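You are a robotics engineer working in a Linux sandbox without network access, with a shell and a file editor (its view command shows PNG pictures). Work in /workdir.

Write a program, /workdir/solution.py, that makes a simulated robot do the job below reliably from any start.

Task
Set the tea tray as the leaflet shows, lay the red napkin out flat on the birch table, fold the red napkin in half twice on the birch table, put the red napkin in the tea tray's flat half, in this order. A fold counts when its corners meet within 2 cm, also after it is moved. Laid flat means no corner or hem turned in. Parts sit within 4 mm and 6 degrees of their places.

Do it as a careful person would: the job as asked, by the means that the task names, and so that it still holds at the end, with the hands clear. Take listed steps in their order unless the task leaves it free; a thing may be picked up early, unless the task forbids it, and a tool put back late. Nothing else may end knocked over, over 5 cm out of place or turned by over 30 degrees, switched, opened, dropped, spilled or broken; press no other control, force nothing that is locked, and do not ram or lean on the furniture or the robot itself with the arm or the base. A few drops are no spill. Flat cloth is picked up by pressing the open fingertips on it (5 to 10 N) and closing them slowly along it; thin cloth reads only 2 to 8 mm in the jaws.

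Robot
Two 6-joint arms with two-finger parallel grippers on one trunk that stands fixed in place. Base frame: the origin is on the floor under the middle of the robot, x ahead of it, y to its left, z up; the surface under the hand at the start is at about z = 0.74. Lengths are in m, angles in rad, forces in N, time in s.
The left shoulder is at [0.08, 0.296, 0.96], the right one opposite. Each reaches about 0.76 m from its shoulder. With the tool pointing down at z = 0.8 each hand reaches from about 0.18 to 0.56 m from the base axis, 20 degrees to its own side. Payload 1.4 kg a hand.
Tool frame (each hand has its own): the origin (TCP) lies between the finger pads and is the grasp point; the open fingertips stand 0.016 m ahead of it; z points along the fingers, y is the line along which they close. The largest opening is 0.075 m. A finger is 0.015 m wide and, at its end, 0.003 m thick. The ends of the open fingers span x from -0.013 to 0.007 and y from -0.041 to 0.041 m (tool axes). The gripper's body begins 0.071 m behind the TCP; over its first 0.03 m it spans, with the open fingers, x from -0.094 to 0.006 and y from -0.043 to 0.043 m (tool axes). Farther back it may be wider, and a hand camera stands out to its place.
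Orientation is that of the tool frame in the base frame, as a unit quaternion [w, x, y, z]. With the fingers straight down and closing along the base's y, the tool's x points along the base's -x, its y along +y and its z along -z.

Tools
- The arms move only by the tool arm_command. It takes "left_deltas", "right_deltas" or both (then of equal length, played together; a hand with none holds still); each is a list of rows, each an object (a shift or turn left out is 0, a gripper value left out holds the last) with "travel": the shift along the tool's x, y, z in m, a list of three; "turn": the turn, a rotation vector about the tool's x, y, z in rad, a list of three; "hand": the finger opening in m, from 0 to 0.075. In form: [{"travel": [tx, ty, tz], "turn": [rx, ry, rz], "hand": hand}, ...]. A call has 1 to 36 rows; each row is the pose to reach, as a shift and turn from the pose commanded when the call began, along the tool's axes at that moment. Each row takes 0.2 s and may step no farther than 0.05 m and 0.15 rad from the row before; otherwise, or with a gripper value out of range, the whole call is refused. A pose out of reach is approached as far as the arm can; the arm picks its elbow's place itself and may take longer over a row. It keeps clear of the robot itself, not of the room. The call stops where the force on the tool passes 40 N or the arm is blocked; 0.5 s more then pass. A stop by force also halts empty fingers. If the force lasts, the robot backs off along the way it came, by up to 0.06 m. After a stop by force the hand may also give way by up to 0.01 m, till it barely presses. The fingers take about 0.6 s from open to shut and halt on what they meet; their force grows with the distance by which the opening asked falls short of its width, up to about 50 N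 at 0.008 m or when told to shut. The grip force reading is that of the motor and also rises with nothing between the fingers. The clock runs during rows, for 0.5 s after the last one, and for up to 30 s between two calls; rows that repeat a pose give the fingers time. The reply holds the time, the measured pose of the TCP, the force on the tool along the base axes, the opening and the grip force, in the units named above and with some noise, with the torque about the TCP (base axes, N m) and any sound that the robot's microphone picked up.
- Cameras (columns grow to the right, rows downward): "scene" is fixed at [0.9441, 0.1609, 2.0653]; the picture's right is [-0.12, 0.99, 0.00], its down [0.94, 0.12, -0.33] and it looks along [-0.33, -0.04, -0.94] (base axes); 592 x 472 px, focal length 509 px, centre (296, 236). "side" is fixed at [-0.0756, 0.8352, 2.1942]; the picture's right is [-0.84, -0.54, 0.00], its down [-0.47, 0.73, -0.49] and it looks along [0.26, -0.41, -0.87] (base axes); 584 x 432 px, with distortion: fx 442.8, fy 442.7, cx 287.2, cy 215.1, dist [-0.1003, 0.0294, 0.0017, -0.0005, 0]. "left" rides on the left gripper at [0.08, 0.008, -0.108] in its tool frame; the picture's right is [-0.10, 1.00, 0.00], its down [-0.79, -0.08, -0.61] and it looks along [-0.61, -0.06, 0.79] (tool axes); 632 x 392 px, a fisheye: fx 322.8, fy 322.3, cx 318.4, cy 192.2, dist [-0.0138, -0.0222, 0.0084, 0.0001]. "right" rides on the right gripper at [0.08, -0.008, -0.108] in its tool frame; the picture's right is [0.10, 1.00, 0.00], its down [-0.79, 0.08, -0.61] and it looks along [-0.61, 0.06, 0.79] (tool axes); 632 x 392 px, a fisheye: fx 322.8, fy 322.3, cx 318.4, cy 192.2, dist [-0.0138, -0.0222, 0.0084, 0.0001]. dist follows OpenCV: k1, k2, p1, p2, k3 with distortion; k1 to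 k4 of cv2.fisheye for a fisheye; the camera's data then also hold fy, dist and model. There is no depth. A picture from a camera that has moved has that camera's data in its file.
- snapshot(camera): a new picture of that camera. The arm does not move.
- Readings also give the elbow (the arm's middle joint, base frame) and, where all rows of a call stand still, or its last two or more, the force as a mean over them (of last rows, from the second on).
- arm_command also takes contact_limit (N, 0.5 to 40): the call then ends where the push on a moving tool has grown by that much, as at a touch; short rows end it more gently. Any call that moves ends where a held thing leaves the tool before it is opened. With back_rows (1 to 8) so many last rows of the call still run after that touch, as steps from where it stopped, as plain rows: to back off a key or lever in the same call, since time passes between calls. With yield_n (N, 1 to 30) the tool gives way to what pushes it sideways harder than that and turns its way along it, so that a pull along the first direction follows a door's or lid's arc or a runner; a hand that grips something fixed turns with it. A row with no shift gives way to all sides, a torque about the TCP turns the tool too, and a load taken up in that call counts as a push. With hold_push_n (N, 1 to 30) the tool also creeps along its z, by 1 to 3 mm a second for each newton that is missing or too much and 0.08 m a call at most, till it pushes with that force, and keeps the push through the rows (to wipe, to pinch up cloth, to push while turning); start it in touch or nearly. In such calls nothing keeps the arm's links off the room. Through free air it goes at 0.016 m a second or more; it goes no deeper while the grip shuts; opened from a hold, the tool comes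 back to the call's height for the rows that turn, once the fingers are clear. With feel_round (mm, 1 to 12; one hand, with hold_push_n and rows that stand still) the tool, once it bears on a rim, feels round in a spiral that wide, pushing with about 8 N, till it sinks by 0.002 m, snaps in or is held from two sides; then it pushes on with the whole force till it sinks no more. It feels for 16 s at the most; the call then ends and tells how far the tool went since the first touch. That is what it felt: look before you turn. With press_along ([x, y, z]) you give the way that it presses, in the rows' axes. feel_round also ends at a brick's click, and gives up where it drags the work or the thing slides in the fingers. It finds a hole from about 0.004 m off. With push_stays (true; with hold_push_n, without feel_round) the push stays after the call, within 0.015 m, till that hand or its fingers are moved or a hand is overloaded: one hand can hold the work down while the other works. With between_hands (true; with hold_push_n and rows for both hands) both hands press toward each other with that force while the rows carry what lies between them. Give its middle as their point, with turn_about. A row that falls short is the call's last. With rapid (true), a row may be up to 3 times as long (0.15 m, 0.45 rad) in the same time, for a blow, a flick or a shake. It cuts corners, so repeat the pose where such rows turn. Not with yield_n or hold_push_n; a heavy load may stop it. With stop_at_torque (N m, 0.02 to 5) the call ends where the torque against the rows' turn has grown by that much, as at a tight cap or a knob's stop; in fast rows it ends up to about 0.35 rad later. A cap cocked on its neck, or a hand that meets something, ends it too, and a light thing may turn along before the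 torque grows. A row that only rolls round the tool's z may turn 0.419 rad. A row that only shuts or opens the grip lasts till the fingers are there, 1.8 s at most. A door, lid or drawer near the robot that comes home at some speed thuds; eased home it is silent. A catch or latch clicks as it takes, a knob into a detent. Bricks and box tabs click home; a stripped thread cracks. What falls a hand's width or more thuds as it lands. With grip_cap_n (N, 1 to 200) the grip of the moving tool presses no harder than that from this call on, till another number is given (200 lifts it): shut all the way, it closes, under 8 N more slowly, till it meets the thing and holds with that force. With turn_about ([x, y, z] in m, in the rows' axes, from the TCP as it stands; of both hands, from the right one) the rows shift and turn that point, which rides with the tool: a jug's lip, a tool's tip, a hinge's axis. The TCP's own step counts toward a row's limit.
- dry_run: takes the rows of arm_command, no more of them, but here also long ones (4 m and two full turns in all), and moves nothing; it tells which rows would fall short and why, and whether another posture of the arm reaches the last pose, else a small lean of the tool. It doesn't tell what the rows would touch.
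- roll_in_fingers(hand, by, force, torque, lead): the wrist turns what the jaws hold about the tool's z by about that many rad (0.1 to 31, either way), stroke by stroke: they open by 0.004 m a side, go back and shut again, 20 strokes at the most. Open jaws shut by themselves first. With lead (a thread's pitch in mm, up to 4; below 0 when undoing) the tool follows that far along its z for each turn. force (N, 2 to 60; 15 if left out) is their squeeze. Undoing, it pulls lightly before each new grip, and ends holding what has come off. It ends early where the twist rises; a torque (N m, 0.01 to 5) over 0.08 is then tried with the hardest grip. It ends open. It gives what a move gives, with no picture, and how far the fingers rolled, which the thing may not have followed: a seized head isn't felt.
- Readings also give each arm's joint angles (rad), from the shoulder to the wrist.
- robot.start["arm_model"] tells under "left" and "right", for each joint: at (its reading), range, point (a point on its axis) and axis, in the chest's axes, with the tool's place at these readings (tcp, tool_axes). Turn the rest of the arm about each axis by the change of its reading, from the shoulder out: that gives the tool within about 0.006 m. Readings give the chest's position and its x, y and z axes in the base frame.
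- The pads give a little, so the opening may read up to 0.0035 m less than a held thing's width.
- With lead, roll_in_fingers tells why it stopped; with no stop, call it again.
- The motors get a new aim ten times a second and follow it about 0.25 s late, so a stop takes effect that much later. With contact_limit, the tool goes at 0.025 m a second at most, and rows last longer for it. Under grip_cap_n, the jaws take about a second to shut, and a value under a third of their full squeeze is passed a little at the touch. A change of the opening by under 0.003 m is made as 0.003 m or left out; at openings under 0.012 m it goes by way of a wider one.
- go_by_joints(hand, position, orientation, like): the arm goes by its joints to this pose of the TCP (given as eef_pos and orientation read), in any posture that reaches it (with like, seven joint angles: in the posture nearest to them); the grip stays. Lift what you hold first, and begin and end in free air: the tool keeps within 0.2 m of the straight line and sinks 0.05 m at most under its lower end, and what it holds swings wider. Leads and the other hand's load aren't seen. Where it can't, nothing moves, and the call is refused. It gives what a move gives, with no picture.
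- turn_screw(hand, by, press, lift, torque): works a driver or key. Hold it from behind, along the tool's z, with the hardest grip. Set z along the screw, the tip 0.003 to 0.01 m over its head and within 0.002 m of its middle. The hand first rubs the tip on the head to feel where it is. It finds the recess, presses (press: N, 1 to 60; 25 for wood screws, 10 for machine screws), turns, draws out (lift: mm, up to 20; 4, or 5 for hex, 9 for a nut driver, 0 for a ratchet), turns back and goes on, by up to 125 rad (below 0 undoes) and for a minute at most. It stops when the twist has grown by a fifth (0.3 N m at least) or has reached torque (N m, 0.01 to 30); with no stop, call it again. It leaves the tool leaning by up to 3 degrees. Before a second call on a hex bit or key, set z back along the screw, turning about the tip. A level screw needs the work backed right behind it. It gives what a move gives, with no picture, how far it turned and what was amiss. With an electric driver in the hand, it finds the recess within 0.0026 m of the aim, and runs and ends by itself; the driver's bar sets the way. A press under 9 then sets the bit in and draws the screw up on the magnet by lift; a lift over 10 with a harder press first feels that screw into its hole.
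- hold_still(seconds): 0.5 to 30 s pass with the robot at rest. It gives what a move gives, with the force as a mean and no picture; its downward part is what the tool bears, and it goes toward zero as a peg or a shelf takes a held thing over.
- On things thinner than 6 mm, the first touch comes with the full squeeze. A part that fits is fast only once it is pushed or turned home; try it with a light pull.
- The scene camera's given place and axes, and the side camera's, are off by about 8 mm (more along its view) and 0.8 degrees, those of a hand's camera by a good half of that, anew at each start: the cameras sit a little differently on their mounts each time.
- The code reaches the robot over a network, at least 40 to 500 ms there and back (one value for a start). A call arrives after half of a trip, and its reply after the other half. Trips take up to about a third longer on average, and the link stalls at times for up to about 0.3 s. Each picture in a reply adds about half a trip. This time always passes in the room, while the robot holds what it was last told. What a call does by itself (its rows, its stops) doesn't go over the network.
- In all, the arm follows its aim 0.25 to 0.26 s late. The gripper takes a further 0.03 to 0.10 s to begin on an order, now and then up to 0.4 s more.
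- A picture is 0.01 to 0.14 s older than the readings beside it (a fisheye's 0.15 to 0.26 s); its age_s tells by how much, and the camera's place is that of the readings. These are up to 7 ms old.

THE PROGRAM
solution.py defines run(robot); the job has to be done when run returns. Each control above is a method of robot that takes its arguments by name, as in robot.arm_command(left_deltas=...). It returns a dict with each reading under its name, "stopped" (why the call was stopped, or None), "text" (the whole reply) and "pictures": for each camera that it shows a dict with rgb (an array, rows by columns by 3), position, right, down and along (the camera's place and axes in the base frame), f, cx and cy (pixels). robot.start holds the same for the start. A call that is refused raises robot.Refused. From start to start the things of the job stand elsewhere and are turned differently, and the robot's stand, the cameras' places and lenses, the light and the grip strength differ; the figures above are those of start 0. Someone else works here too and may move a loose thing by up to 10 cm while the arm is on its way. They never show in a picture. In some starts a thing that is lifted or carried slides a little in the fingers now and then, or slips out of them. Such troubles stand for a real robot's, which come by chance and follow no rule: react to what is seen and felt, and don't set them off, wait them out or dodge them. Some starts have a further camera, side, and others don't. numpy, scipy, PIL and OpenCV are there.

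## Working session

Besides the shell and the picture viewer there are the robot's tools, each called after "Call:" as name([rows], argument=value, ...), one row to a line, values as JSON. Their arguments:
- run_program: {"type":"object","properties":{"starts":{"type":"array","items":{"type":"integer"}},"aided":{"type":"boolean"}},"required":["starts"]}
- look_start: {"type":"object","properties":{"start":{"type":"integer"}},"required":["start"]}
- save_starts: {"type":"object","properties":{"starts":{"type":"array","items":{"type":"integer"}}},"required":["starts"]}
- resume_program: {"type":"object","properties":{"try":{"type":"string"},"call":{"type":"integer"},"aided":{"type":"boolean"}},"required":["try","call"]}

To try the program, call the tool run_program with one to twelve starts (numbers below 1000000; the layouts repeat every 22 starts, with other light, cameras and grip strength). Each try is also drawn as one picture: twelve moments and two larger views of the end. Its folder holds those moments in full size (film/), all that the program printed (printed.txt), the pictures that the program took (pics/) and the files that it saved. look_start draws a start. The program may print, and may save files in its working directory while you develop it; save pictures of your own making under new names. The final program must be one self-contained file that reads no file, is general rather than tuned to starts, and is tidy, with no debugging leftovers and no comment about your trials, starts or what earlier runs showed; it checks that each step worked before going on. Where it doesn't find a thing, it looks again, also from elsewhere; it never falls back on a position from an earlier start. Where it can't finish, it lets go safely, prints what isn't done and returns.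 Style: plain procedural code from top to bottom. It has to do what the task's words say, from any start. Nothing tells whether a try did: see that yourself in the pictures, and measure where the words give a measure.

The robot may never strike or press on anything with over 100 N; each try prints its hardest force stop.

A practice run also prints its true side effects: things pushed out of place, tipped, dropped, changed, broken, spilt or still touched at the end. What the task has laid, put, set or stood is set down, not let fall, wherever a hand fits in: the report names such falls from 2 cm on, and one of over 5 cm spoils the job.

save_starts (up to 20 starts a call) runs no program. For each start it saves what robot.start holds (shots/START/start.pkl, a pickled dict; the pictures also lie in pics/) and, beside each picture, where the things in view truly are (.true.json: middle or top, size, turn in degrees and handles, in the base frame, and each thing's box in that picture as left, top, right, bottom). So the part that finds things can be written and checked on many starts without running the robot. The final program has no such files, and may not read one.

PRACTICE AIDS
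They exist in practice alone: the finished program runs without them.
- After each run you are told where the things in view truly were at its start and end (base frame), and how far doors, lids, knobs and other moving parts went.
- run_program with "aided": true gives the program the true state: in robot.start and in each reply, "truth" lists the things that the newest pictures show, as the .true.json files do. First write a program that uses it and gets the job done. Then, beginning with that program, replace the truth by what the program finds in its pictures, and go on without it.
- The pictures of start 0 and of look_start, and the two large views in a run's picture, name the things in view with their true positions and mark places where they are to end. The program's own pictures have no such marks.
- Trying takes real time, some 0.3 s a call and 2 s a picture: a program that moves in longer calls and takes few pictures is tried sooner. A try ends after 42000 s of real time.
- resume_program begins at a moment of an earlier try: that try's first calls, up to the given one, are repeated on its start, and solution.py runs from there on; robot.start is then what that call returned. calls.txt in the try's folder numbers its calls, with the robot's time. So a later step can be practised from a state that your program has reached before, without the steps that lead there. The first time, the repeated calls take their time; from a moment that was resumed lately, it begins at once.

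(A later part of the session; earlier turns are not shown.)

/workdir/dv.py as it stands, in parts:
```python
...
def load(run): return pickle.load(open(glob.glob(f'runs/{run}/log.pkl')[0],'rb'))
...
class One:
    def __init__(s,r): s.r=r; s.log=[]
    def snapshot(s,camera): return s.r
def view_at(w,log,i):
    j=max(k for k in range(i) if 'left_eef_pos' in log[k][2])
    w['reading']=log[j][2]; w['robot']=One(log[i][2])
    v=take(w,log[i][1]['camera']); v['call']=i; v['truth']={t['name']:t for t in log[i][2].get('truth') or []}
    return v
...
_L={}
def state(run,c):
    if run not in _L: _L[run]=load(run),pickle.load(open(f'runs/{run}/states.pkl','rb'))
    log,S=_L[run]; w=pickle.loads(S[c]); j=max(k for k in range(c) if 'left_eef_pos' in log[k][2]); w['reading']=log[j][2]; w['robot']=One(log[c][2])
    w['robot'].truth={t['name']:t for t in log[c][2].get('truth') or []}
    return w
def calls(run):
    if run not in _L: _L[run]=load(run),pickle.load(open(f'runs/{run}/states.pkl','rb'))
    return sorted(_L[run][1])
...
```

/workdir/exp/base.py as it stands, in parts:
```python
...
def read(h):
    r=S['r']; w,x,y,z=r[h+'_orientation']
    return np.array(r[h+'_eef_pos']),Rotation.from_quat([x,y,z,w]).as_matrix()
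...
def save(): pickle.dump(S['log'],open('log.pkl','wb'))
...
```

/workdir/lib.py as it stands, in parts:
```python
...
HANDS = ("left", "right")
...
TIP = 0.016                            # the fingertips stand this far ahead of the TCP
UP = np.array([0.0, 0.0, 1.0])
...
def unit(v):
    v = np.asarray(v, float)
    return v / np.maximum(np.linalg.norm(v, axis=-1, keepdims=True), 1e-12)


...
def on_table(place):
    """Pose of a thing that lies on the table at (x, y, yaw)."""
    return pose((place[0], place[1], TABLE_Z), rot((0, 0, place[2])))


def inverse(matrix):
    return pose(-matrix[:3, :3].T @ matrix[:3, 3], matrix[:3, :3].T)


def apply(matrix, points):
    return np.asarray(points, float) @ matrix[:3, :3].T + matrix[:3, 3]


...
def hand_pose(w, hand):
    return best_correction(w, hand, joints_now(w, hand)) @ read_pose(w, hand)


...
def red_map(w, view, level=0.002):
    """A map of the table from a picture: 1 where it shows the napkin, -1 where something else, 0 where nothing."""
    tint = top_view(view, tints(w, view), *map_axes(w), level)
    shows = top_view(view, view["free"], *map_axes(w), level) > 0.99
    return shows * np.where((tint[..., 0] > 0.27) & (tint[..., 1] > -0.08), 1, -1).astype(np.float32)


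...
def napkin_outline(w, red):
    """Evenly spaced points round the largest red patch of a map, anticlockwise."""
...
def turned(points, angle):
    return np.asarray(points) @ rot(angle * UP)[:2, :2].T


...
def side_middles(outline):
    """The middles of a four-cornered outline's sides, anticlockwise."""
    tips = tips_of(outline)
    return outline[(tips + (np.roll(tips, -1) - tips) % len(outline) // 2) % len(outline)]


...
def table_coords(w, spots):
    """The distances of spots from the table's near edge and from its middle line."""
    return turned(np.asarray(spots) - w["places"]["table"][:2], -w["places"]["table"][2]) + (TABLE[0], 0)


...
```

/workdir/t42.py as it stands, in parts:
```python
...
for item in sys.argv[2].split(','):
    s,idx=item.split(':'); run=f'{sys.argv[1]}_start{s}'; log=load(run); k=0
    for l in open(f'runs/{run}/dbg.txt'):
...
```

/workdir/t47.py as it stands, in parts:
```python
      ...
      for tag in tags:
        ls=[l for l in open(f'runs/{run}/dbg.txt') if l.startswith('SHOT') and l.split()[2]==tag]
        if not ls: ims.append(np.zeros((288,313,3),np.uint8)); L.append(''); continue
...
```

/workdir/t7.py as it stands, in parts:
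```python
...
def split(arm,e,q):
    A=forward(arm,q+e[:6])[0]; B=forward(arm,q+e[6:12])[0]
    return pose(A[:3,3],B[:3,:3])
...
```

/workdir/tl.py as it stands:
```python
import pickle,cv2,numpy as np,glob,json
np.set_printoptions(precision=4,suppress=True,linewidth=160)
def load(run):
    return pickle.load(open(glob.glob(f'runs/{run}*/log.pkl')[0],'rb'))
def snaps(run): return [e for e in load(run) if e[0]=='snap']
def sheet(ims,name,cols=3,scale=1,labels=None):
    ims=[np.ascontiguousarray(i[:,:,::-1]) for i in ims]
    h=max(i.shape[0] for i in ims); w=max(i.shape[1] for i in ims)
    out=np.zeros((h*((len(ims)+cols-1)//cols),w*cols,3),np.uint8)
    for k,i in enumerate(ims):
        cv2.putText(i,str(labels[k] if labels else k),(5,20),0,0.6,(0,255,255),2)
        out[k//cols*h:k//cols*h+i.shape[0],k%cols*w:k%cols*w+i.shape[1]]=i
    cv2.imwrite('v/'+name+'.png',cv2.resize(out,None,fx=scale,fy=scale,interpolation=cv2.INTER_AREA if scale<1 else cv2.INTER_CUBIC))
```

View /workdir/v/a.png

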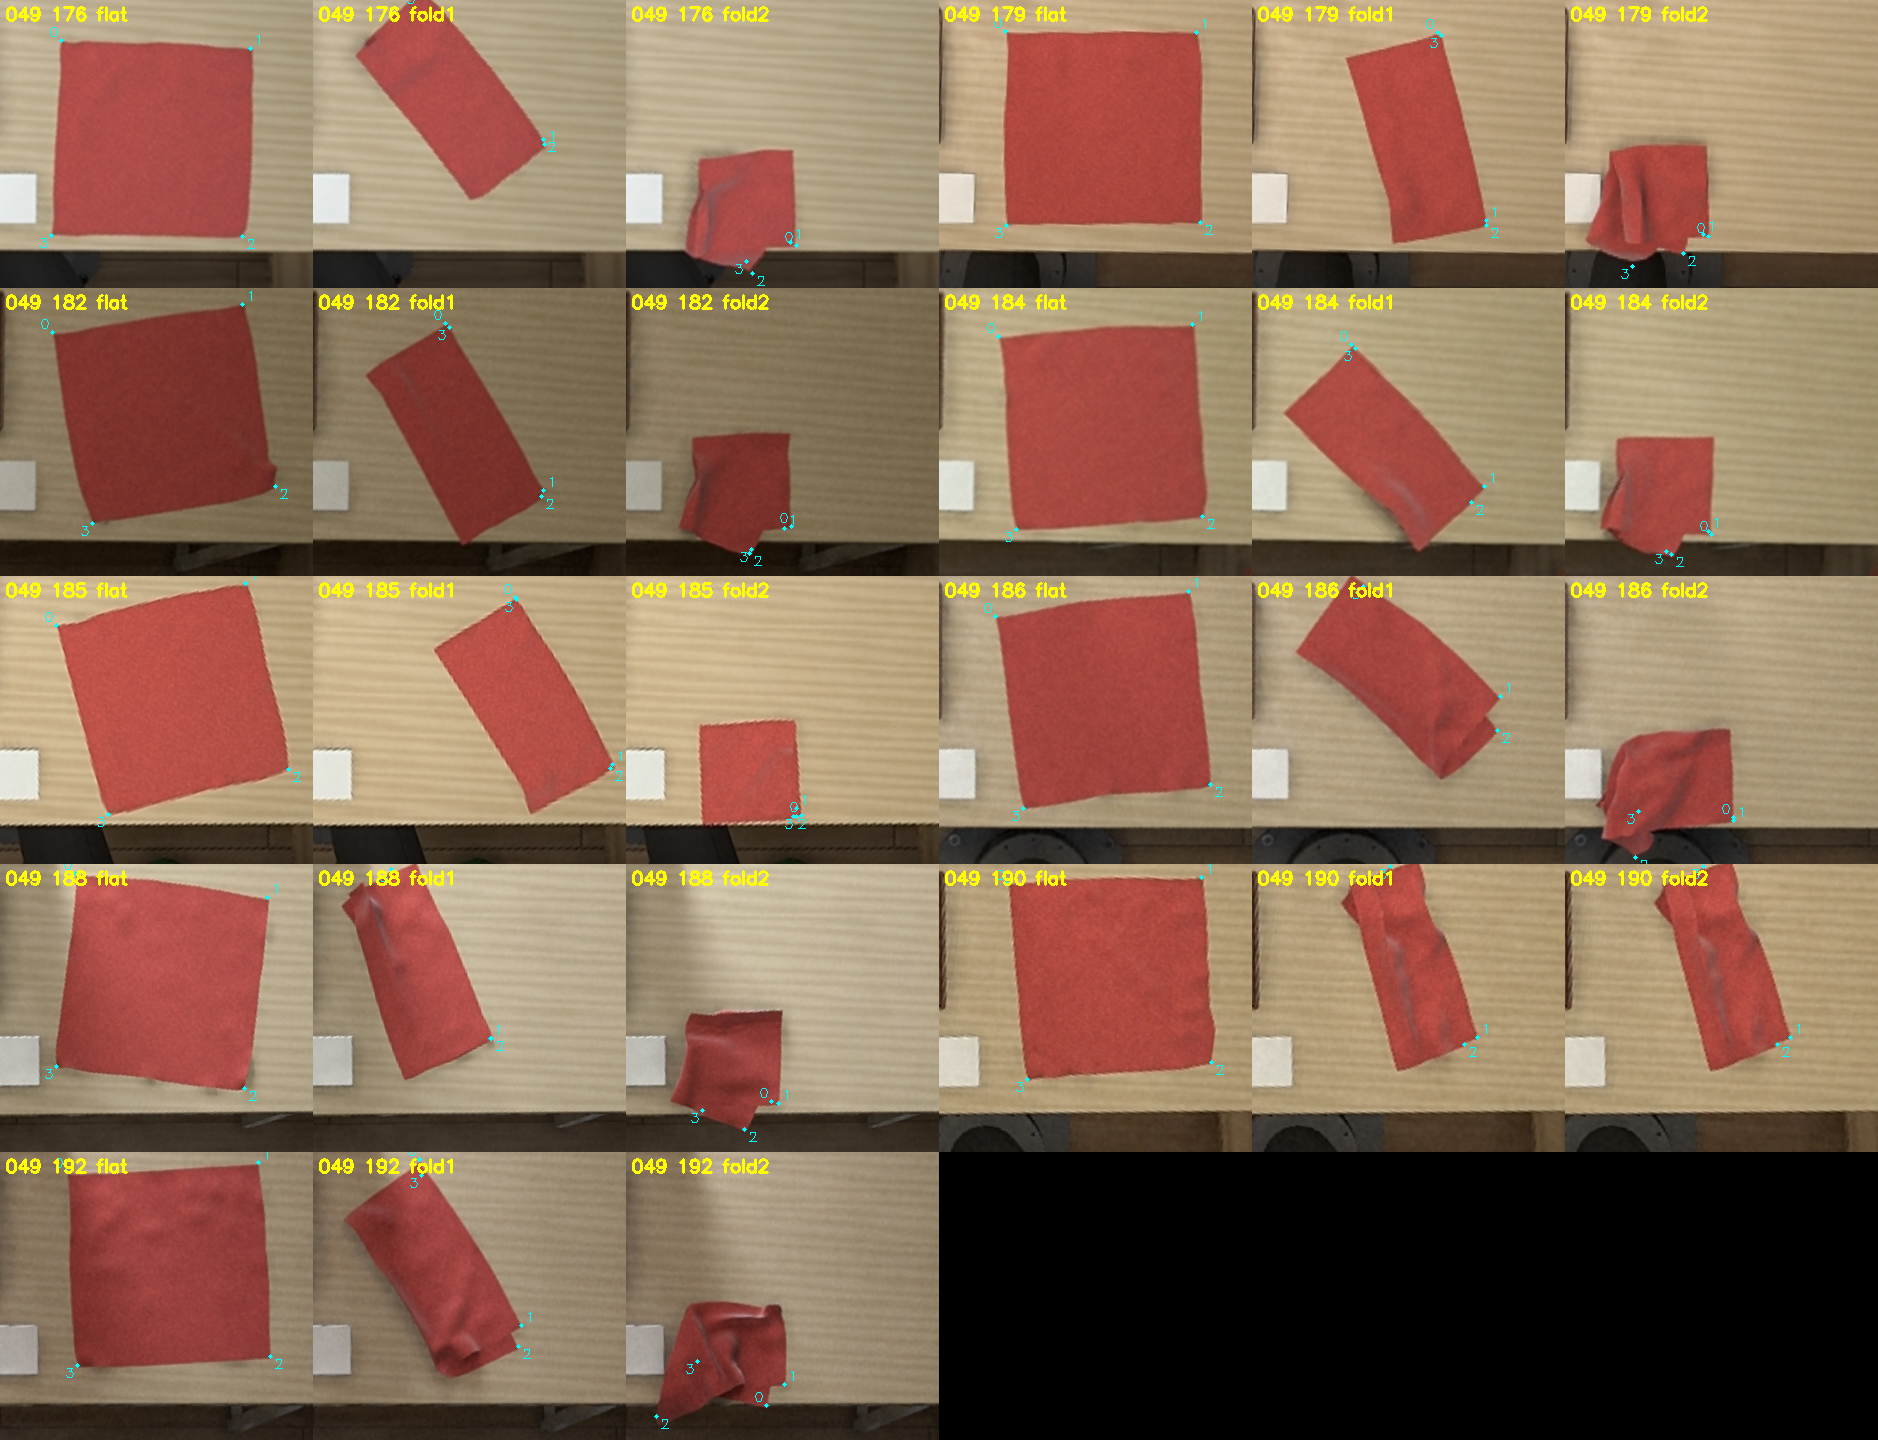

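```bash
cd /workdir && for s in 176 185 184 186 192 188 190; do echo "== $s"; sed -n '/^RESULT/,/^FOLD1/p' runs/049_start$s/dbg.txt | grep -v "look\|CHECK\|RESULT\|FOLD1\|^  fold" | sed "s/array//g; s/sides.*diag/diag/" | cut -c1-150 | tr -s ' '; done
```

```text
== 176
 cloth shift {'left': (([ 4., -2.]), 0.99), 'right': (([-0., 2.]), 0.98)}
 pinch left 0.0021 [-0.3 5.4 3.8]
 pinch right 0.0018 [4. 0.6 1.6]
 taut 1 [308. 293. 276.]
SHOT 440 hang t 711 open 0.15 top 182 diag [308, 305] z [59, 52, 48, 41] w [21, 18]
SHOT 449 fold1 t 728 open 0.51 top 18 diag [302, 319] z [4, 10, 2, 1] w [747, 747]
== 185
 cloth shift {'left': (([-4., -0.]), 1.0), 'right': (([2., 2.]), 0.99)}
 pinch left 0.002 [-0.6 -0.5 0.1]
 pinch right 0.002 [ 3.4 -4.9 1.6]
 taut 1 [297. 286. 270.]
SHOT 669 hang t 1177 open 0.13 top 188 diag [313, 301] z [62, 38, 30, 46] w [20, 20]
SHOT 679 fold1 t 1200 open 0.51 top 10 diag [313, 306] z [1, 10, 2, 1] w [751, 748]
== 184
 cloth shift {'left': (([2., 2.]), 0.99), 'right': (([-0., -0.]), 0.98)}
 pinch left 0.0022 [ 1.6 -8. -0.5]
 pinch right 0.0022 [ 4.9 -6.4 1.1]
 taut 1 [300. 287. 271.]
SHOT 428 hang t 729 open 0.14 top 184 diag [311, 296] z [52, 37, 34, 41] w [22, 22]
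SHOT 438 fold1 t 751 open 0.5 top 24 diag [317, 303] z [2, 3, 1, 1] w [749, 749]
== 186
 cloth shift {'left': (([-2., -0.]), 1.0), 'right': (([-2., -0.]), 0.99)}
 pinch left 0.002 [-1.2 6.3 -1.9]
 pinch right 0.0016 [ 4.1 -1. 0.1]
 taut 1 [307. 298. 278.]
SHOT 609 hang t 1233 open 0.15 top 185 diag [341, 277] z [63, 28, 54, 50] w [20, 16]
SHOT 619 fold1 t 1258 open 0.54 top 24 diag [344, 281] z [1, 1, 3, 1] w [752, 752]
== 192
 cloth shift {'left': (([-0., 2.]), 0.99), 'right': (([-10., -6.]), 1.0)}
 pinch left 0.002 [ 0.8 -3.4 -1.4]
 pinch right 0.002 [ 1. -0.4 -0.9]
 taut 0 [278. 268. 272.]
SHOT 666 hang t 1223 open 0.12 top 186 diag [341, 282] z [59, 42, 50, 41] w [20, 20]
SHOT 676 fold1 t 1249 open 0.52 top 19 diag [339, 287] z [1, 3, 1, 1] w [751, 751]
== 188
 cloth shift {'left': (([-4., -2.]), 1.0), 'right': (([-4., -2.]), 1.0)}
 pinch left 0.0021 [ 2.5 -11.3 -0. ]
 pinch right 0.0022 [2.5 0.8 0.7]
 taut 1 [290. 273. 272.]
SHOT 477 hang t 798 open 0.15 top 191 diag [323, 296] z [50, 47, 45, 33] w [21, 22]
SHOT 487 fold1 t 817 open 0.48 top 32 diag [309, 312] z [1, 6, 5, 4] w [750, 749]
== 190
 cloth shift {'left': (([-0., -2.]), 1.0), 'right': (([ 2., -2.]), 0.98)}
 pinch left 0.002 [ 6.2 -11.4 3.9]
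 pinch right 0.0021 [-1.9 -0.4 -1. ]
 taut 0 [276. 267. 270.]
SHOT 591 hang t 920 open 0.14 top 186 diag [306, 295] z [46, 41, 40, 29] w [21, 21]
SHOT 601 fold1 t 939 open 0.42 top 27 diag [307, 306] z [1, 5, 1, 1] w [748, 750]
```

```bash
cd /workdir && cat > t48.py <<'EOF'
# t48.py RUN starts n : hand pictures at the n-th 'hang' after RESULT
from dv import *
import sys,dv
ims=[];L=[]
for s in sys.argv[2].split(','):
    run=f'{sys.argv[1]}_start{s}'; log=load(run); t=open(f'runs/{run}/dbg.txt').read(); t=t[t.find('RESULT'):] if 'RESULT' in t else t
    ls=[l for l in t.split('\n') if l.startswith('SHOT') and l.split()[2]==(sys.argv[4] if len(sys.argv)>4 else 'hang')]
    for n in map(int,sys.argv[3].split(',')):
        if n>=len(ls): continue
        c=int(ls[n].split()[1])
        while c<len(log) and log[c][0]=='snapshot':
            cam=log[c][1]['camera']; im=log[c][2]['pictures'][cam]['rgb']
            ims.append(cv2.resize(np.uint8(255*(im/255)**.75),(442,274),interpolation=cv2.INTER_AREA)); L.append(f'{s} {cam}'); c+=1
    dv._L.clear()
sheet(ims,'a',4,1,L)
EOF
python3 t48.py 049 176,184,186,192,188,190 0
```

```text
(no output)
```

View /workdir/v/a.png

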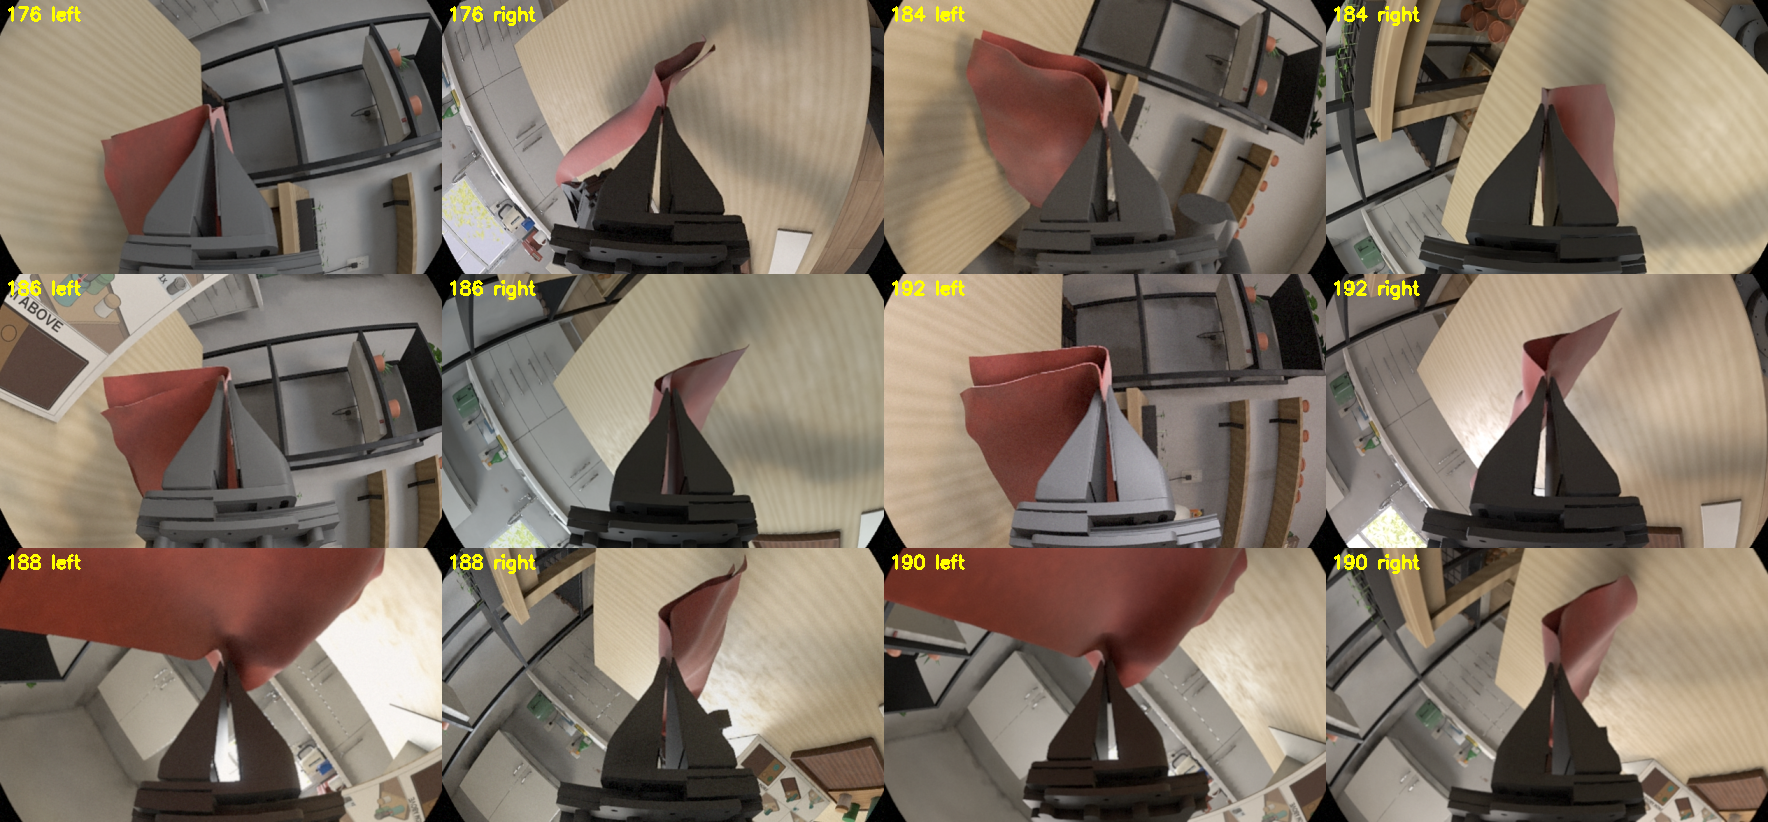

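```bash
cd /workdir && cat > t49.py <<'EOF'
# fold-1 error budget
from dv import *
import sys,dv
for d in sorted(glob.glob(f'runs/{sys.argv[1]}_start*')):
    run=d[5:]; t=open(d+'/dbg.txt').read()
    if 'FOLD1' not in t: continue
    calls(run); log=dv._L[run][0]; S=[l.split() for l in t.split('\n') if l.startswith('SHOT')]
    c0=int([s for s in S if s[2]=='flat'][-1][1]); c1=int([s for s in S if s[2]=='fold1'][0][1])
    def tc(c):
        w=state(run,c); v=view_at(w,log,c); T=v['truth']
        return w,v,apply(on_table(w['places']['table'])@inverse(on_table(np.r_[T['birch table']['top'][:2],0])),T['red napkin']['own_corners'])[:,:2]
    w,v,C=tc(c0); m=side_middles(napkin_outline(w,red_map(w,v))); _,_,F=tc(c1)
    ch=int([s for s in S if s[2]=='hang' and int(s[1])>c0][0][1]); wh=state(run,ch)
    far=unit(C[0]+C[1]-C[2]-C[3]); long=unit(F[0]+F[3]-F[1]-F[2]); across=turned(long,-np.pi/2); out=''
    for hand,(a,b) in zip(HANDS,((0,3),(1,2))):
        mid=(C[a]+C[b])/2; ev=(m[np.linalg.norm(m-mid,axis=1).argmin()]-mid)@far
        i=[k for k in range(c0,ch) if log[k][1].get('hold_push_n') and hand+'_deltas' in log[k][1]][-1]
        P=[]
        for k in (i-1,i):
            wh['reading']=log[k][2]; P.append(hand_pose(wh,hand))
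        e=[(apply(p,UP*TIP)[:2]-mid)@far for p in P]; y=P[1][:3,1]*np.sign(P[1][:2,1]@far); y0=P[0][:3,1]*np.sign(P[0][:2,1]@far)
        out+=f' | {hand[0]} vis {ev*1e3:3.0f} tip {e[0]*1e3:3.0f}->{e[1]*1e3:3.0f} roll {np.degrees(y0[2]):4.1f}->{np.degrees(y[2]):4.1f} tipz {(apply(P[1],UP*TIP)[2]-.74)*1e3:4.1f} gap {(F[a]-F[b])@across*1e3:3.0f},{(F[a]-F[b])@long*1e3:3.0f}'
    print(run[-3:],out); dv._L.clear()
EOF
python3 t49.py 049
```

```text
176  | l vis  -0 tip   4->  3 roll -0.1-> 0.3 tipz  4.9 gap   8, -9 | r vis  -3 tip  -4->  1 roll -0.5-> 0.6 tipz  2.8 gap  -3, -7
179  | l vis  -1 tip  -1-> -3 roll  0.1->-0.2 tipz  1.1 gap  -6,  6 | r vis  -1 tip  -1->  3 roll -0.2-> 0.7 tipz  4.2 gap   1,  8
182  | l vis  -1 tip   1->  1 roll  0.0-> 0.2 tipz -0.1 gap  -2,  9 | r vis  -3 tip  -5-> -4 roll -0.1->-0.2 tipz -1.1 gap   7,  6
184  | l vis  -1 tip   2->  4 roll -0.2-> 0.1 tipz  3.3 gap  -1,  8 | r vis  -2 tip  -1->  3 roll -0.1-> 0.7 tipz  2.3 gap  31,  6
185  | l vis  -0 tip  -6-> -5 roll  0.0->-0.0 tipz  1.3 gap  -1,  4 | r vis  -2 tip   1->  3 roll -0.2-> 0.5 tipz  2.8 gap   6,  4
186  | l vis   0 tip  -2-> -2 roll -0.1-> 0.5 tipz -0.8 gap   2, 30 | r vis  -3 tip  -6-> -0 roll -0.7-> 0.7 tipz  0.1 gap  43, 33
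188  | l vis   1 tip  -4->  0 roll -0.1-> 0.2 tipz  2.4 gap  40, -4 | r vis  -3 tip  -6-> -3 roll  0.0-> 0.4 tipz  2.0 gap  -2,  1
190  | l vis   0 tip   1->  6 roll  0.1-> 1.1 tipz  6.4 gap  45, -3 | r vis  -1 tip   1-> -1 roll  0.1-> 0.0 tipz  0.2 gap  24,  4
192  | l vis  -1 tip  -1->  0 roll -0.3-> 0.1 tipz  1.1 gap  10, 24 | r vis  -2 tip -13->-11 roll -0.3-> 0.3 tipz  0.3 gap  22, 28
```

```bash
cd /workdir && cat > t50.py <<'EOF'
# right-hand hover pictures before fold 2, seen from above
from dv import *
import sys,dv
ims=[];L=[]
for s in sys.argv[2].split(','):
    run=f'{sys.argv[1]}_start{s}'; calls(run); log=dv._L[run][0]; S=[l.split() for l in open(f'runs/{run}/dbg.txt') if l.startswith('SHOT')]
    c1=int([x for x in S if x[2]=='fold1'][0][1]); k=[i for i in range(c1+1,len(log)) if log[i][0]=='snapshot' and log[i][1]['camera']=='right'][0]
    im=log[k][2]['pictures']['right']['rgb']; ims.append(np.uint8(np.clip(255*(im/np.percentile(im,97))**.8,0,255))); L.append(s); dv._L.clear()
sheet(ims,'a',3,1,L)
EOF
python3 t50.py 049 176,179,182,184,185,186
```

```text
(no output)
```

View /workdir/v/a.png

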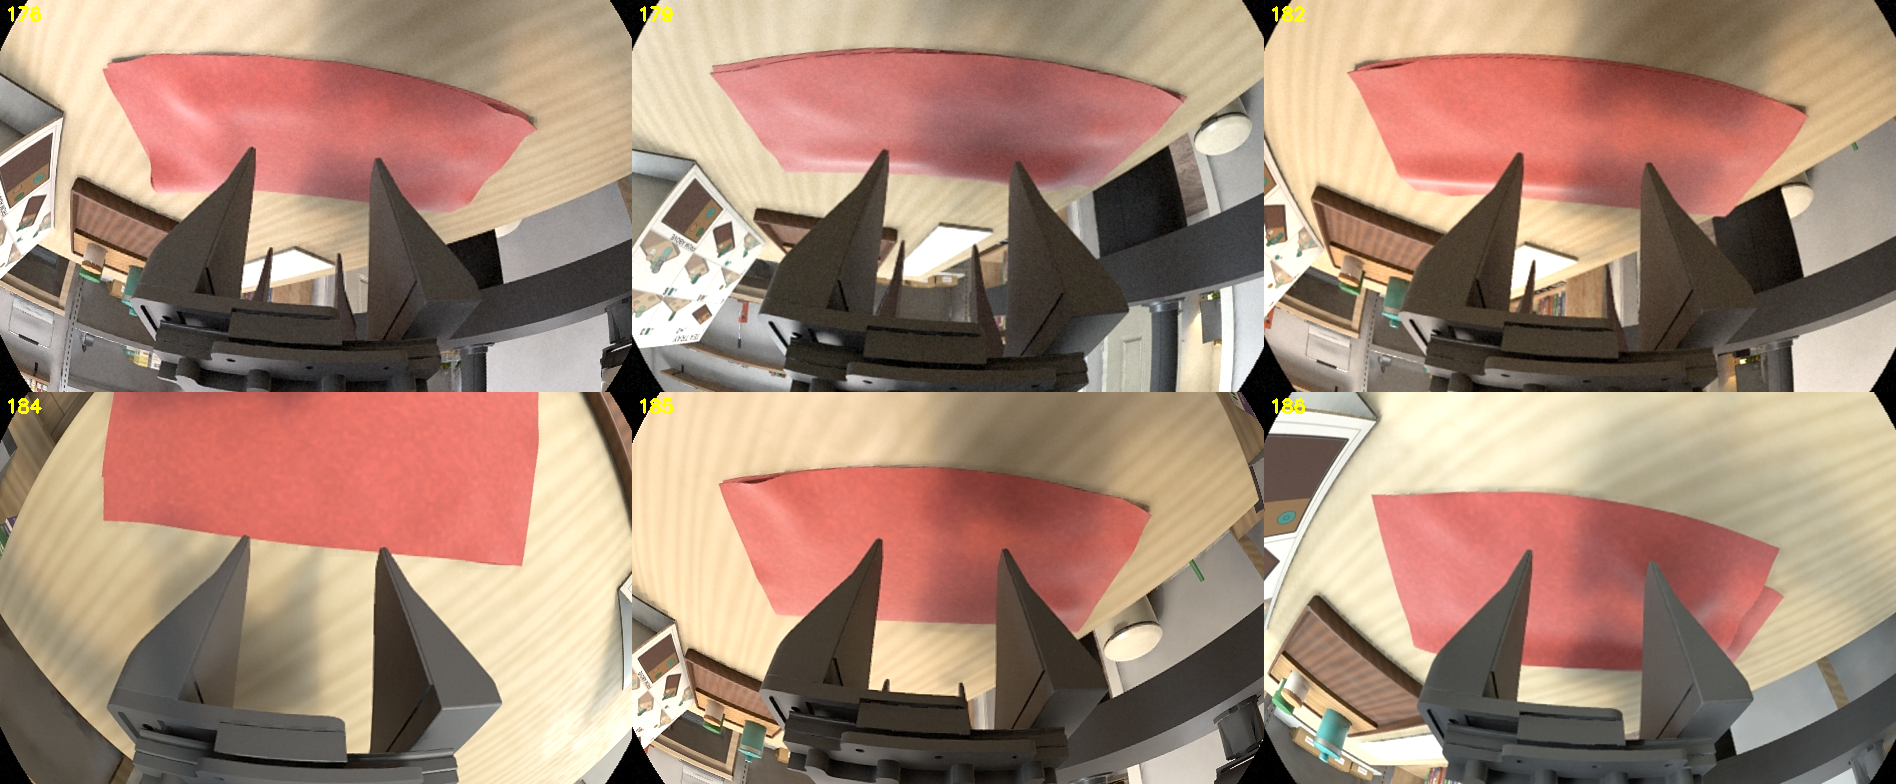

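```bash
cd /workdir && cat > t51.py <<'EOF'
# t51.py RUN from to: fingertips (u,v,z mm) and finger direction of both hands
from dv import *
import sys
run=sys.argv[1]; log=load(run); cs=calls(run); a,b=int(sys.argv[2]),int(sys.argv[3]); w=state(run,min(cs,key=lambda c:abs(c-a)))
for i in range(a,b):
    m,k,r=log[i]
    if m!='arm_command': continue
    w['reading']=r; s=f'{i} n{max(len(k.get(h+"_deltas",[])) for h in HANDS):2d}'
    for h in HANDS:
        p=hand_pose(w,h); t=apply(p,UP*TIP); s+=f' | {h[0]} {np.round(np.r_[table_coords(w,t[:2]),t[2]-.74]*1e3).astype(int)} z{np.round(p[:3,2],2)} w{r[h+"_width"]*1e3:.1f}'
    print(s,k.get('hold_push_n',''),(r['stopped'] or '')[:30],'REACH'*('out of reach' in r['text']))
EOF
python3 t51.py 049_start188 472 486; echo; python3 t51.py 049_start184 425 436; echo;  python3 t51.py 049_start185 666 677; ls runs/049_start188/film
```

```text
473 n27 | l [ 388 -291  158] z[ 0.83 -0.51 -0.23] w2.1 | r [ 134 -352  178] z[ 0.49 -0.4  -0.78] w2.2   
475 n 4 | l [ 392 -296  162] z[ 0.82 -0.53 -0.21] w2.1 | r [ 131 -353  179] z[ 0.49 -0.4  -0.77] w2.2   
476 n 4 | l [ 395 -298  162] z[ 0.81 -0.55 -0.22] w2.1 | r [ 128 -353  180] z[ 0.51 -0.39 -0.77] w2.2   
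479 n21 | l [ 346 -106   14] z[ 0.59 -0.41 -0.69] w2.1 | r [  78 -166   10] z[ 0.51 -0.43 -0.75] w2.2   
480 n 2 | l [354 -96  13] z[ 0.62 -0.36 -0.69] w20.0 | r [  76 -170   14] z[ 0.51 -0.45 -0.74] w20.0   
481 n 6 | l [322 -75  43] z[ 0.62 -0.34 -0.71] w20.2 | r [  76 -169   53] z[ 0.46 -0.46 -0.76] w20.2   
484 n21 | l [-49 339 244] z[ 0.02  0.   -1.  ] w75.0 | r [  76 -170   54] z[ 0.45 -0.46 -0.76] w20.2   
485 n18 | l [-49 339 244] z[ 0.02  0.   -1.  ] w75.0 | r [ -59 -585  243] z[-0.02 -0.   -1.  ] w74.9   

426 n 4 | l [ 353 -218  169] z[ 0.44 -0.85 -0.3 ] w2.2 | r [ 156 -420  171] z[-0.08 -0.58 -0.81] w2.2   
427 n 4 | l [ 354 -218  170] z[ 0.42 -0.86 -0.29] w2.2 | r [ 154 -424  170] z[-0.06 -0.57 -0.82] w2.2   
430 n21 | l [211 -90   9] z[ 0.15 -0.71 -0.69] w2.2 | r [  21 -294   11] z[-0.01 -0.65 -0.76] w2.2   
431 n 2 | l [218 -89  14] z[ 0.18 -0.71 -0.68] w19.8 | r [  10 -297   14] z[-0.05 -0.66 -0.75] w19.8   
432 n 6 | l [215 -42  42] z[ 0.22 -0.66 -0.72] w20.2 | r [  13 -260   45] z[-0.06 -0.63 -0.77] w20.2   
435 n17 | l [215 -42  42] z[ 0.22 -0.67 -0.71] w20.2 | r [ -61 -528  247] z[-0.01 -0.   -1.  ] w74.9   

667 n 4 | l [ 387 -394  180] z[ 0.42 -0.86 -0.29] w2.0 | r [ 139 -530  169] z[-0.09 -0.45 -0.89] w2.0   
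668 n 4 | l [ 389 -395  179] z[ 0.4  -0.87 -0.29] w2.0 | r [ 137 -532  168] z[-0.08 -0.45 -0.89] w2.0   
671 n20 | l [ 289 -230    6] z[ 0.09 -0.62 -0.78] w2.0 | r [  49 -369    7] z[-0.17 -0.49 -0.85] w2.0   
672 n 2 | l [ 296 -228   11] z[ 0.12 -0.62 -0.78] w20.1 | r [  45 -373   11] z[-0.18 -0.52 -0.83] w19.7   
673 n 6 | l [ 296 -190   47] z[ 0.15 -0.58 -0.8 ] w20.1 | r [  49 -343   47] z[-0.22 -0.49 -0.84] w20.1   
676 n15 | l [ 294 -189   46] z[ 0.15 -0.58 -0.8 ] w20.1 | r [ -26 -630  244] z[-0.   -0.01 -1.  ] w74.8   
00_0s.png
01_52s.png
02_113s.png
03_229s.png
04_367s.png
05_509s.png
06_584s.png
07_654s.png
08_691s.png
09_794s.png
10_882s.png
11_925s.png
```

```bash
cd /workdir && for s in 176 182 184 185; do echo "== $s"; sed -n '/^FOLD1/,/^TRAY/p' runs/049_start$s/dbg.txt | grep -v "look\|CHECK\|RESULT\|FOLD\|^  fold\|^TRAY" | sed "s/array//g; s/sides.*diag/diag/" | cut -c1-170 | tr -s ' '; done; python3 t51.py 049_start184 468 480 | cut -c1-70,100-160;  python3 t51.py 049_start185 710 724 | cut -c1-60
```

```text
== 176
 cloth shift {'left': (([-2., -0.]), 0.95), 'right': (([ 2., -0.]), 0.99)}
 pinch left 0.0024 [ 11.6 -10.6 1. ]
 pinch right 0.0021 [-2.6 0.5 -2. ]
SHOT 464 hang t 771 open 0.11 top 197 diag [75, 104] z [23, 36, -2, 1] w [21, 21]
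SHOT 473 fold2 t 788 open 0.3 top 33 diag [84, 91] z [1, 11, -13, -38] w [747, 750]
 to tray 1.0 {'l': [(-91, 0), (4, 0)]}
 cloth shift {'left': (([ 2., -0.]), 0.98)}
 pinch left 0.0 [-20.9 2.4 0.8]
FAILED tray
SHOT 489 fold2 t 818 open 0.29 top 32 diag [84, 93] z [1, 9, -28, -46] w [750, 750]
 to tray 1.0 {'l': [(-94, 0), (4, 0)]}
 cloth shift {'left': (([ 2., -0.]), 0.98)}
 pinch left 0.0 [-22.1 3.1 1.4]
FAILED tray
SHOT 507 tray t 851 open 0.28 top 31 diag [83, 103] z [-16, 4, -57, -67] w [750, 750]
== 182
 cloth shift {'left': (([-2., -0.]), 0.91), 'right': (([-0., -8.]), 1.0)}
 pinch left 0.0028 [ 10.1 -11.9 -2.7]
 pinch right 0.002 [-1.2 1.7 -1. ]
SHOT 514 hang t 1022 open 0.09 top 191 diag [81, 75] z [29, 33, -2, -1] w [28, 20]
SHOT 523 fold2 t 1042 open 0.3 top 33 diag [79, 66] z [1, 6, 0, -13] w [746, 748]
 to tray 0.61 {'l': [(-104, 40), (-1, 40)]}
 cloth shift {'left': (([-10., 2.]), 0.93)}
 pinch left 0.0018 [-16.7 -6.3 -1.7]
SHOT 535 hang t 1074 open 0.27 top 42 diag [76, 66] z [14, 26, 2, 1] w [16, 748]
SHOT 537 laid t 1077 open 0.29 top 39 diag [75, 68] z [6, 10, 9, 6] w [16, 748]
SHOT 544 tray t 1087 open 0.29 top 39 diag [75, 68] z [6, 10, 9, 6] w [748, 748]
== 184
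 cloth shift {'left': (([-0., -0.]), 0.8), 'right': (([ 4., -0.]), 0.99)}
 pinch left 0.0026 [ 12.7 -11. -0.7]
 pinch right 0.0019 [-6.4 7.3 1. ]
SHOT 454 hang t 792 open 0.11 top 192 diag [71, 89] z [14, 18, -6, -11] w [26, 19]
SHOT 463 fold2 t 808 open 0.3 top 31 diag [71, 78] z [1, 4, 4, -22] w [749, 749]
 to tray 0.96 {'l': [(-1, 10), (-1, 20)]}
 cloth shift {'left': (([-0., -0.]), 0.95)}
 pinch left 0.0026 [ 0.9 -17. 6.6]
SHOT 475 hang t 832 open 0.27 top 62 diag [72, 65] z [1, 3, 5, 1] w [26, 749]
SHOT 477 laid t 835 open 0.27 top 51 diag [70, 55] z [1, 2, 22, 9] w [26, 749]
SHOT 485 tray t 844 open 0.28 top 34 diag [69, 58] z [1, 2, 20, 6] w [749, 749]
== 185
 cloth shift {'left': (([-0., 2.]), 0.99), 'right': (([-0., -2.]), 0.99)}
 pinch left 0.002 [ 9. -14. -0.1]
 pinch right 0.0031 [0.5 0. 1. ]
SHOT 696 hang t 1250 open 0.07 top 198 diag [38, 36] z [32, 52, 35, 33] w [20, 31]
SHOT 705 fold2 t 1272 open 0.27 top 18 diag [13, 16] z [1, 12, 4, 3] w [751, 745]
 to tray 0.96 {'l': [(-87, 10), (-3, 20)]}
 cloth shift {'left': (([-0., -4.]), 0.98)}
 pinch left 0.0014 [-14.9 -2.7 0.9]
SHOT 717 hang t 1300 open 0.25 top 49 diag [19, 63] z [1, 32, 5, 3] w [14, 745]
SHOT 719 laid t 1303 open 0.26 top 36 diag [20, 59] z [29, 15, 34, 32] w [14, 745]
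SHOT 727 tray t 1314 open 0.26 top 38 diag [20, 59] z [30, 16, 34, 32] w [745, 745]
468 n 6 | l [  93 -108   30] z[ 0.17 -0.   -0.99] w55.0 | r [ -53 -52274.9   
471 n 4 | l [  95 -110    9] z[ 0.18 -0.   -0.98] w55.0 | r [ -53 -52274.9   
472 n14 | l [  96 -126    8] z[ 0.18  0.03 -0.98] w2.6 | r [ -53 -522 4.9 9  
474 n25 | l [287  62  34] z[ 0.36 -0.06 -0.93] w2.6 | r [ -53 -522  25   
476 n10 | l [287 133   8] z[ 0.36 -0.08 -0.93] w2.6 | r [ -53 -522  25   
478 n 2 | l [287 138   6] z[ 0.37 -0.07 -0.93] w19.5 | r [ -53 -522  29   
479 n 6 | l [268 145  45] z[ 0.36 -0.05 -0.93] w19.5 | r [ -53 -522  29   
710 n 6 | l [ 158 -220   27] z[ 0.01 -0.16 -0.99] w55.1 | r 
713 n 4 | l [ 159 -223    7] z[ 0.   -0.16 -0.99] w55.1 | r 
714 n14 | l [ 145 -226    3] z[ 0.05 -0.17 -0.98] w1.4 | r [
716 n31 | l [298  97  31] z[ 0.28 -0.01 -0.96] w1.4 | r [ -2
718 n10 | l [300 173   8] z[ 0.29 -0.02 -0.96] w1.4 | r [ -2
720 n 2 | l [301 172  10] z[ 0.29 -0.02 -0.96] w20.4 | r [ -
721 n 6 | l [290 176  48] z[ 0.29 -0.01 -0.96] w20.4 | r [ -
```

```bash
cd /workdir && python3 t48.py 049 182,185,184,188 2 && cp v/a.png v/b.png && python3 t48.py 049 182,185,184,188 0 laid && python3 -c "
from PIL import Image
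a,b=Image.open('v/b.png'),Image.open('v/a.png'); c=Image.new('RGB',(a.width,a.height+b.height)); c.paste(a,(0,0)); c.paste(b,(0,a.height)); c.save('v/b.png')" && python3 t47.py 049 182,185,184,188 tray 4 && python3 -c "
from PIL import Image
a,b=Image.open('v/b.png'),Image.open('v/a.png'); c=Image.new('RGB',(a.width,a.height+b.height)); c.paste(a,(0,0)); c.paste(b,(0,a.height)); c.save('v/b.png')"
```

```text
(no output)
```

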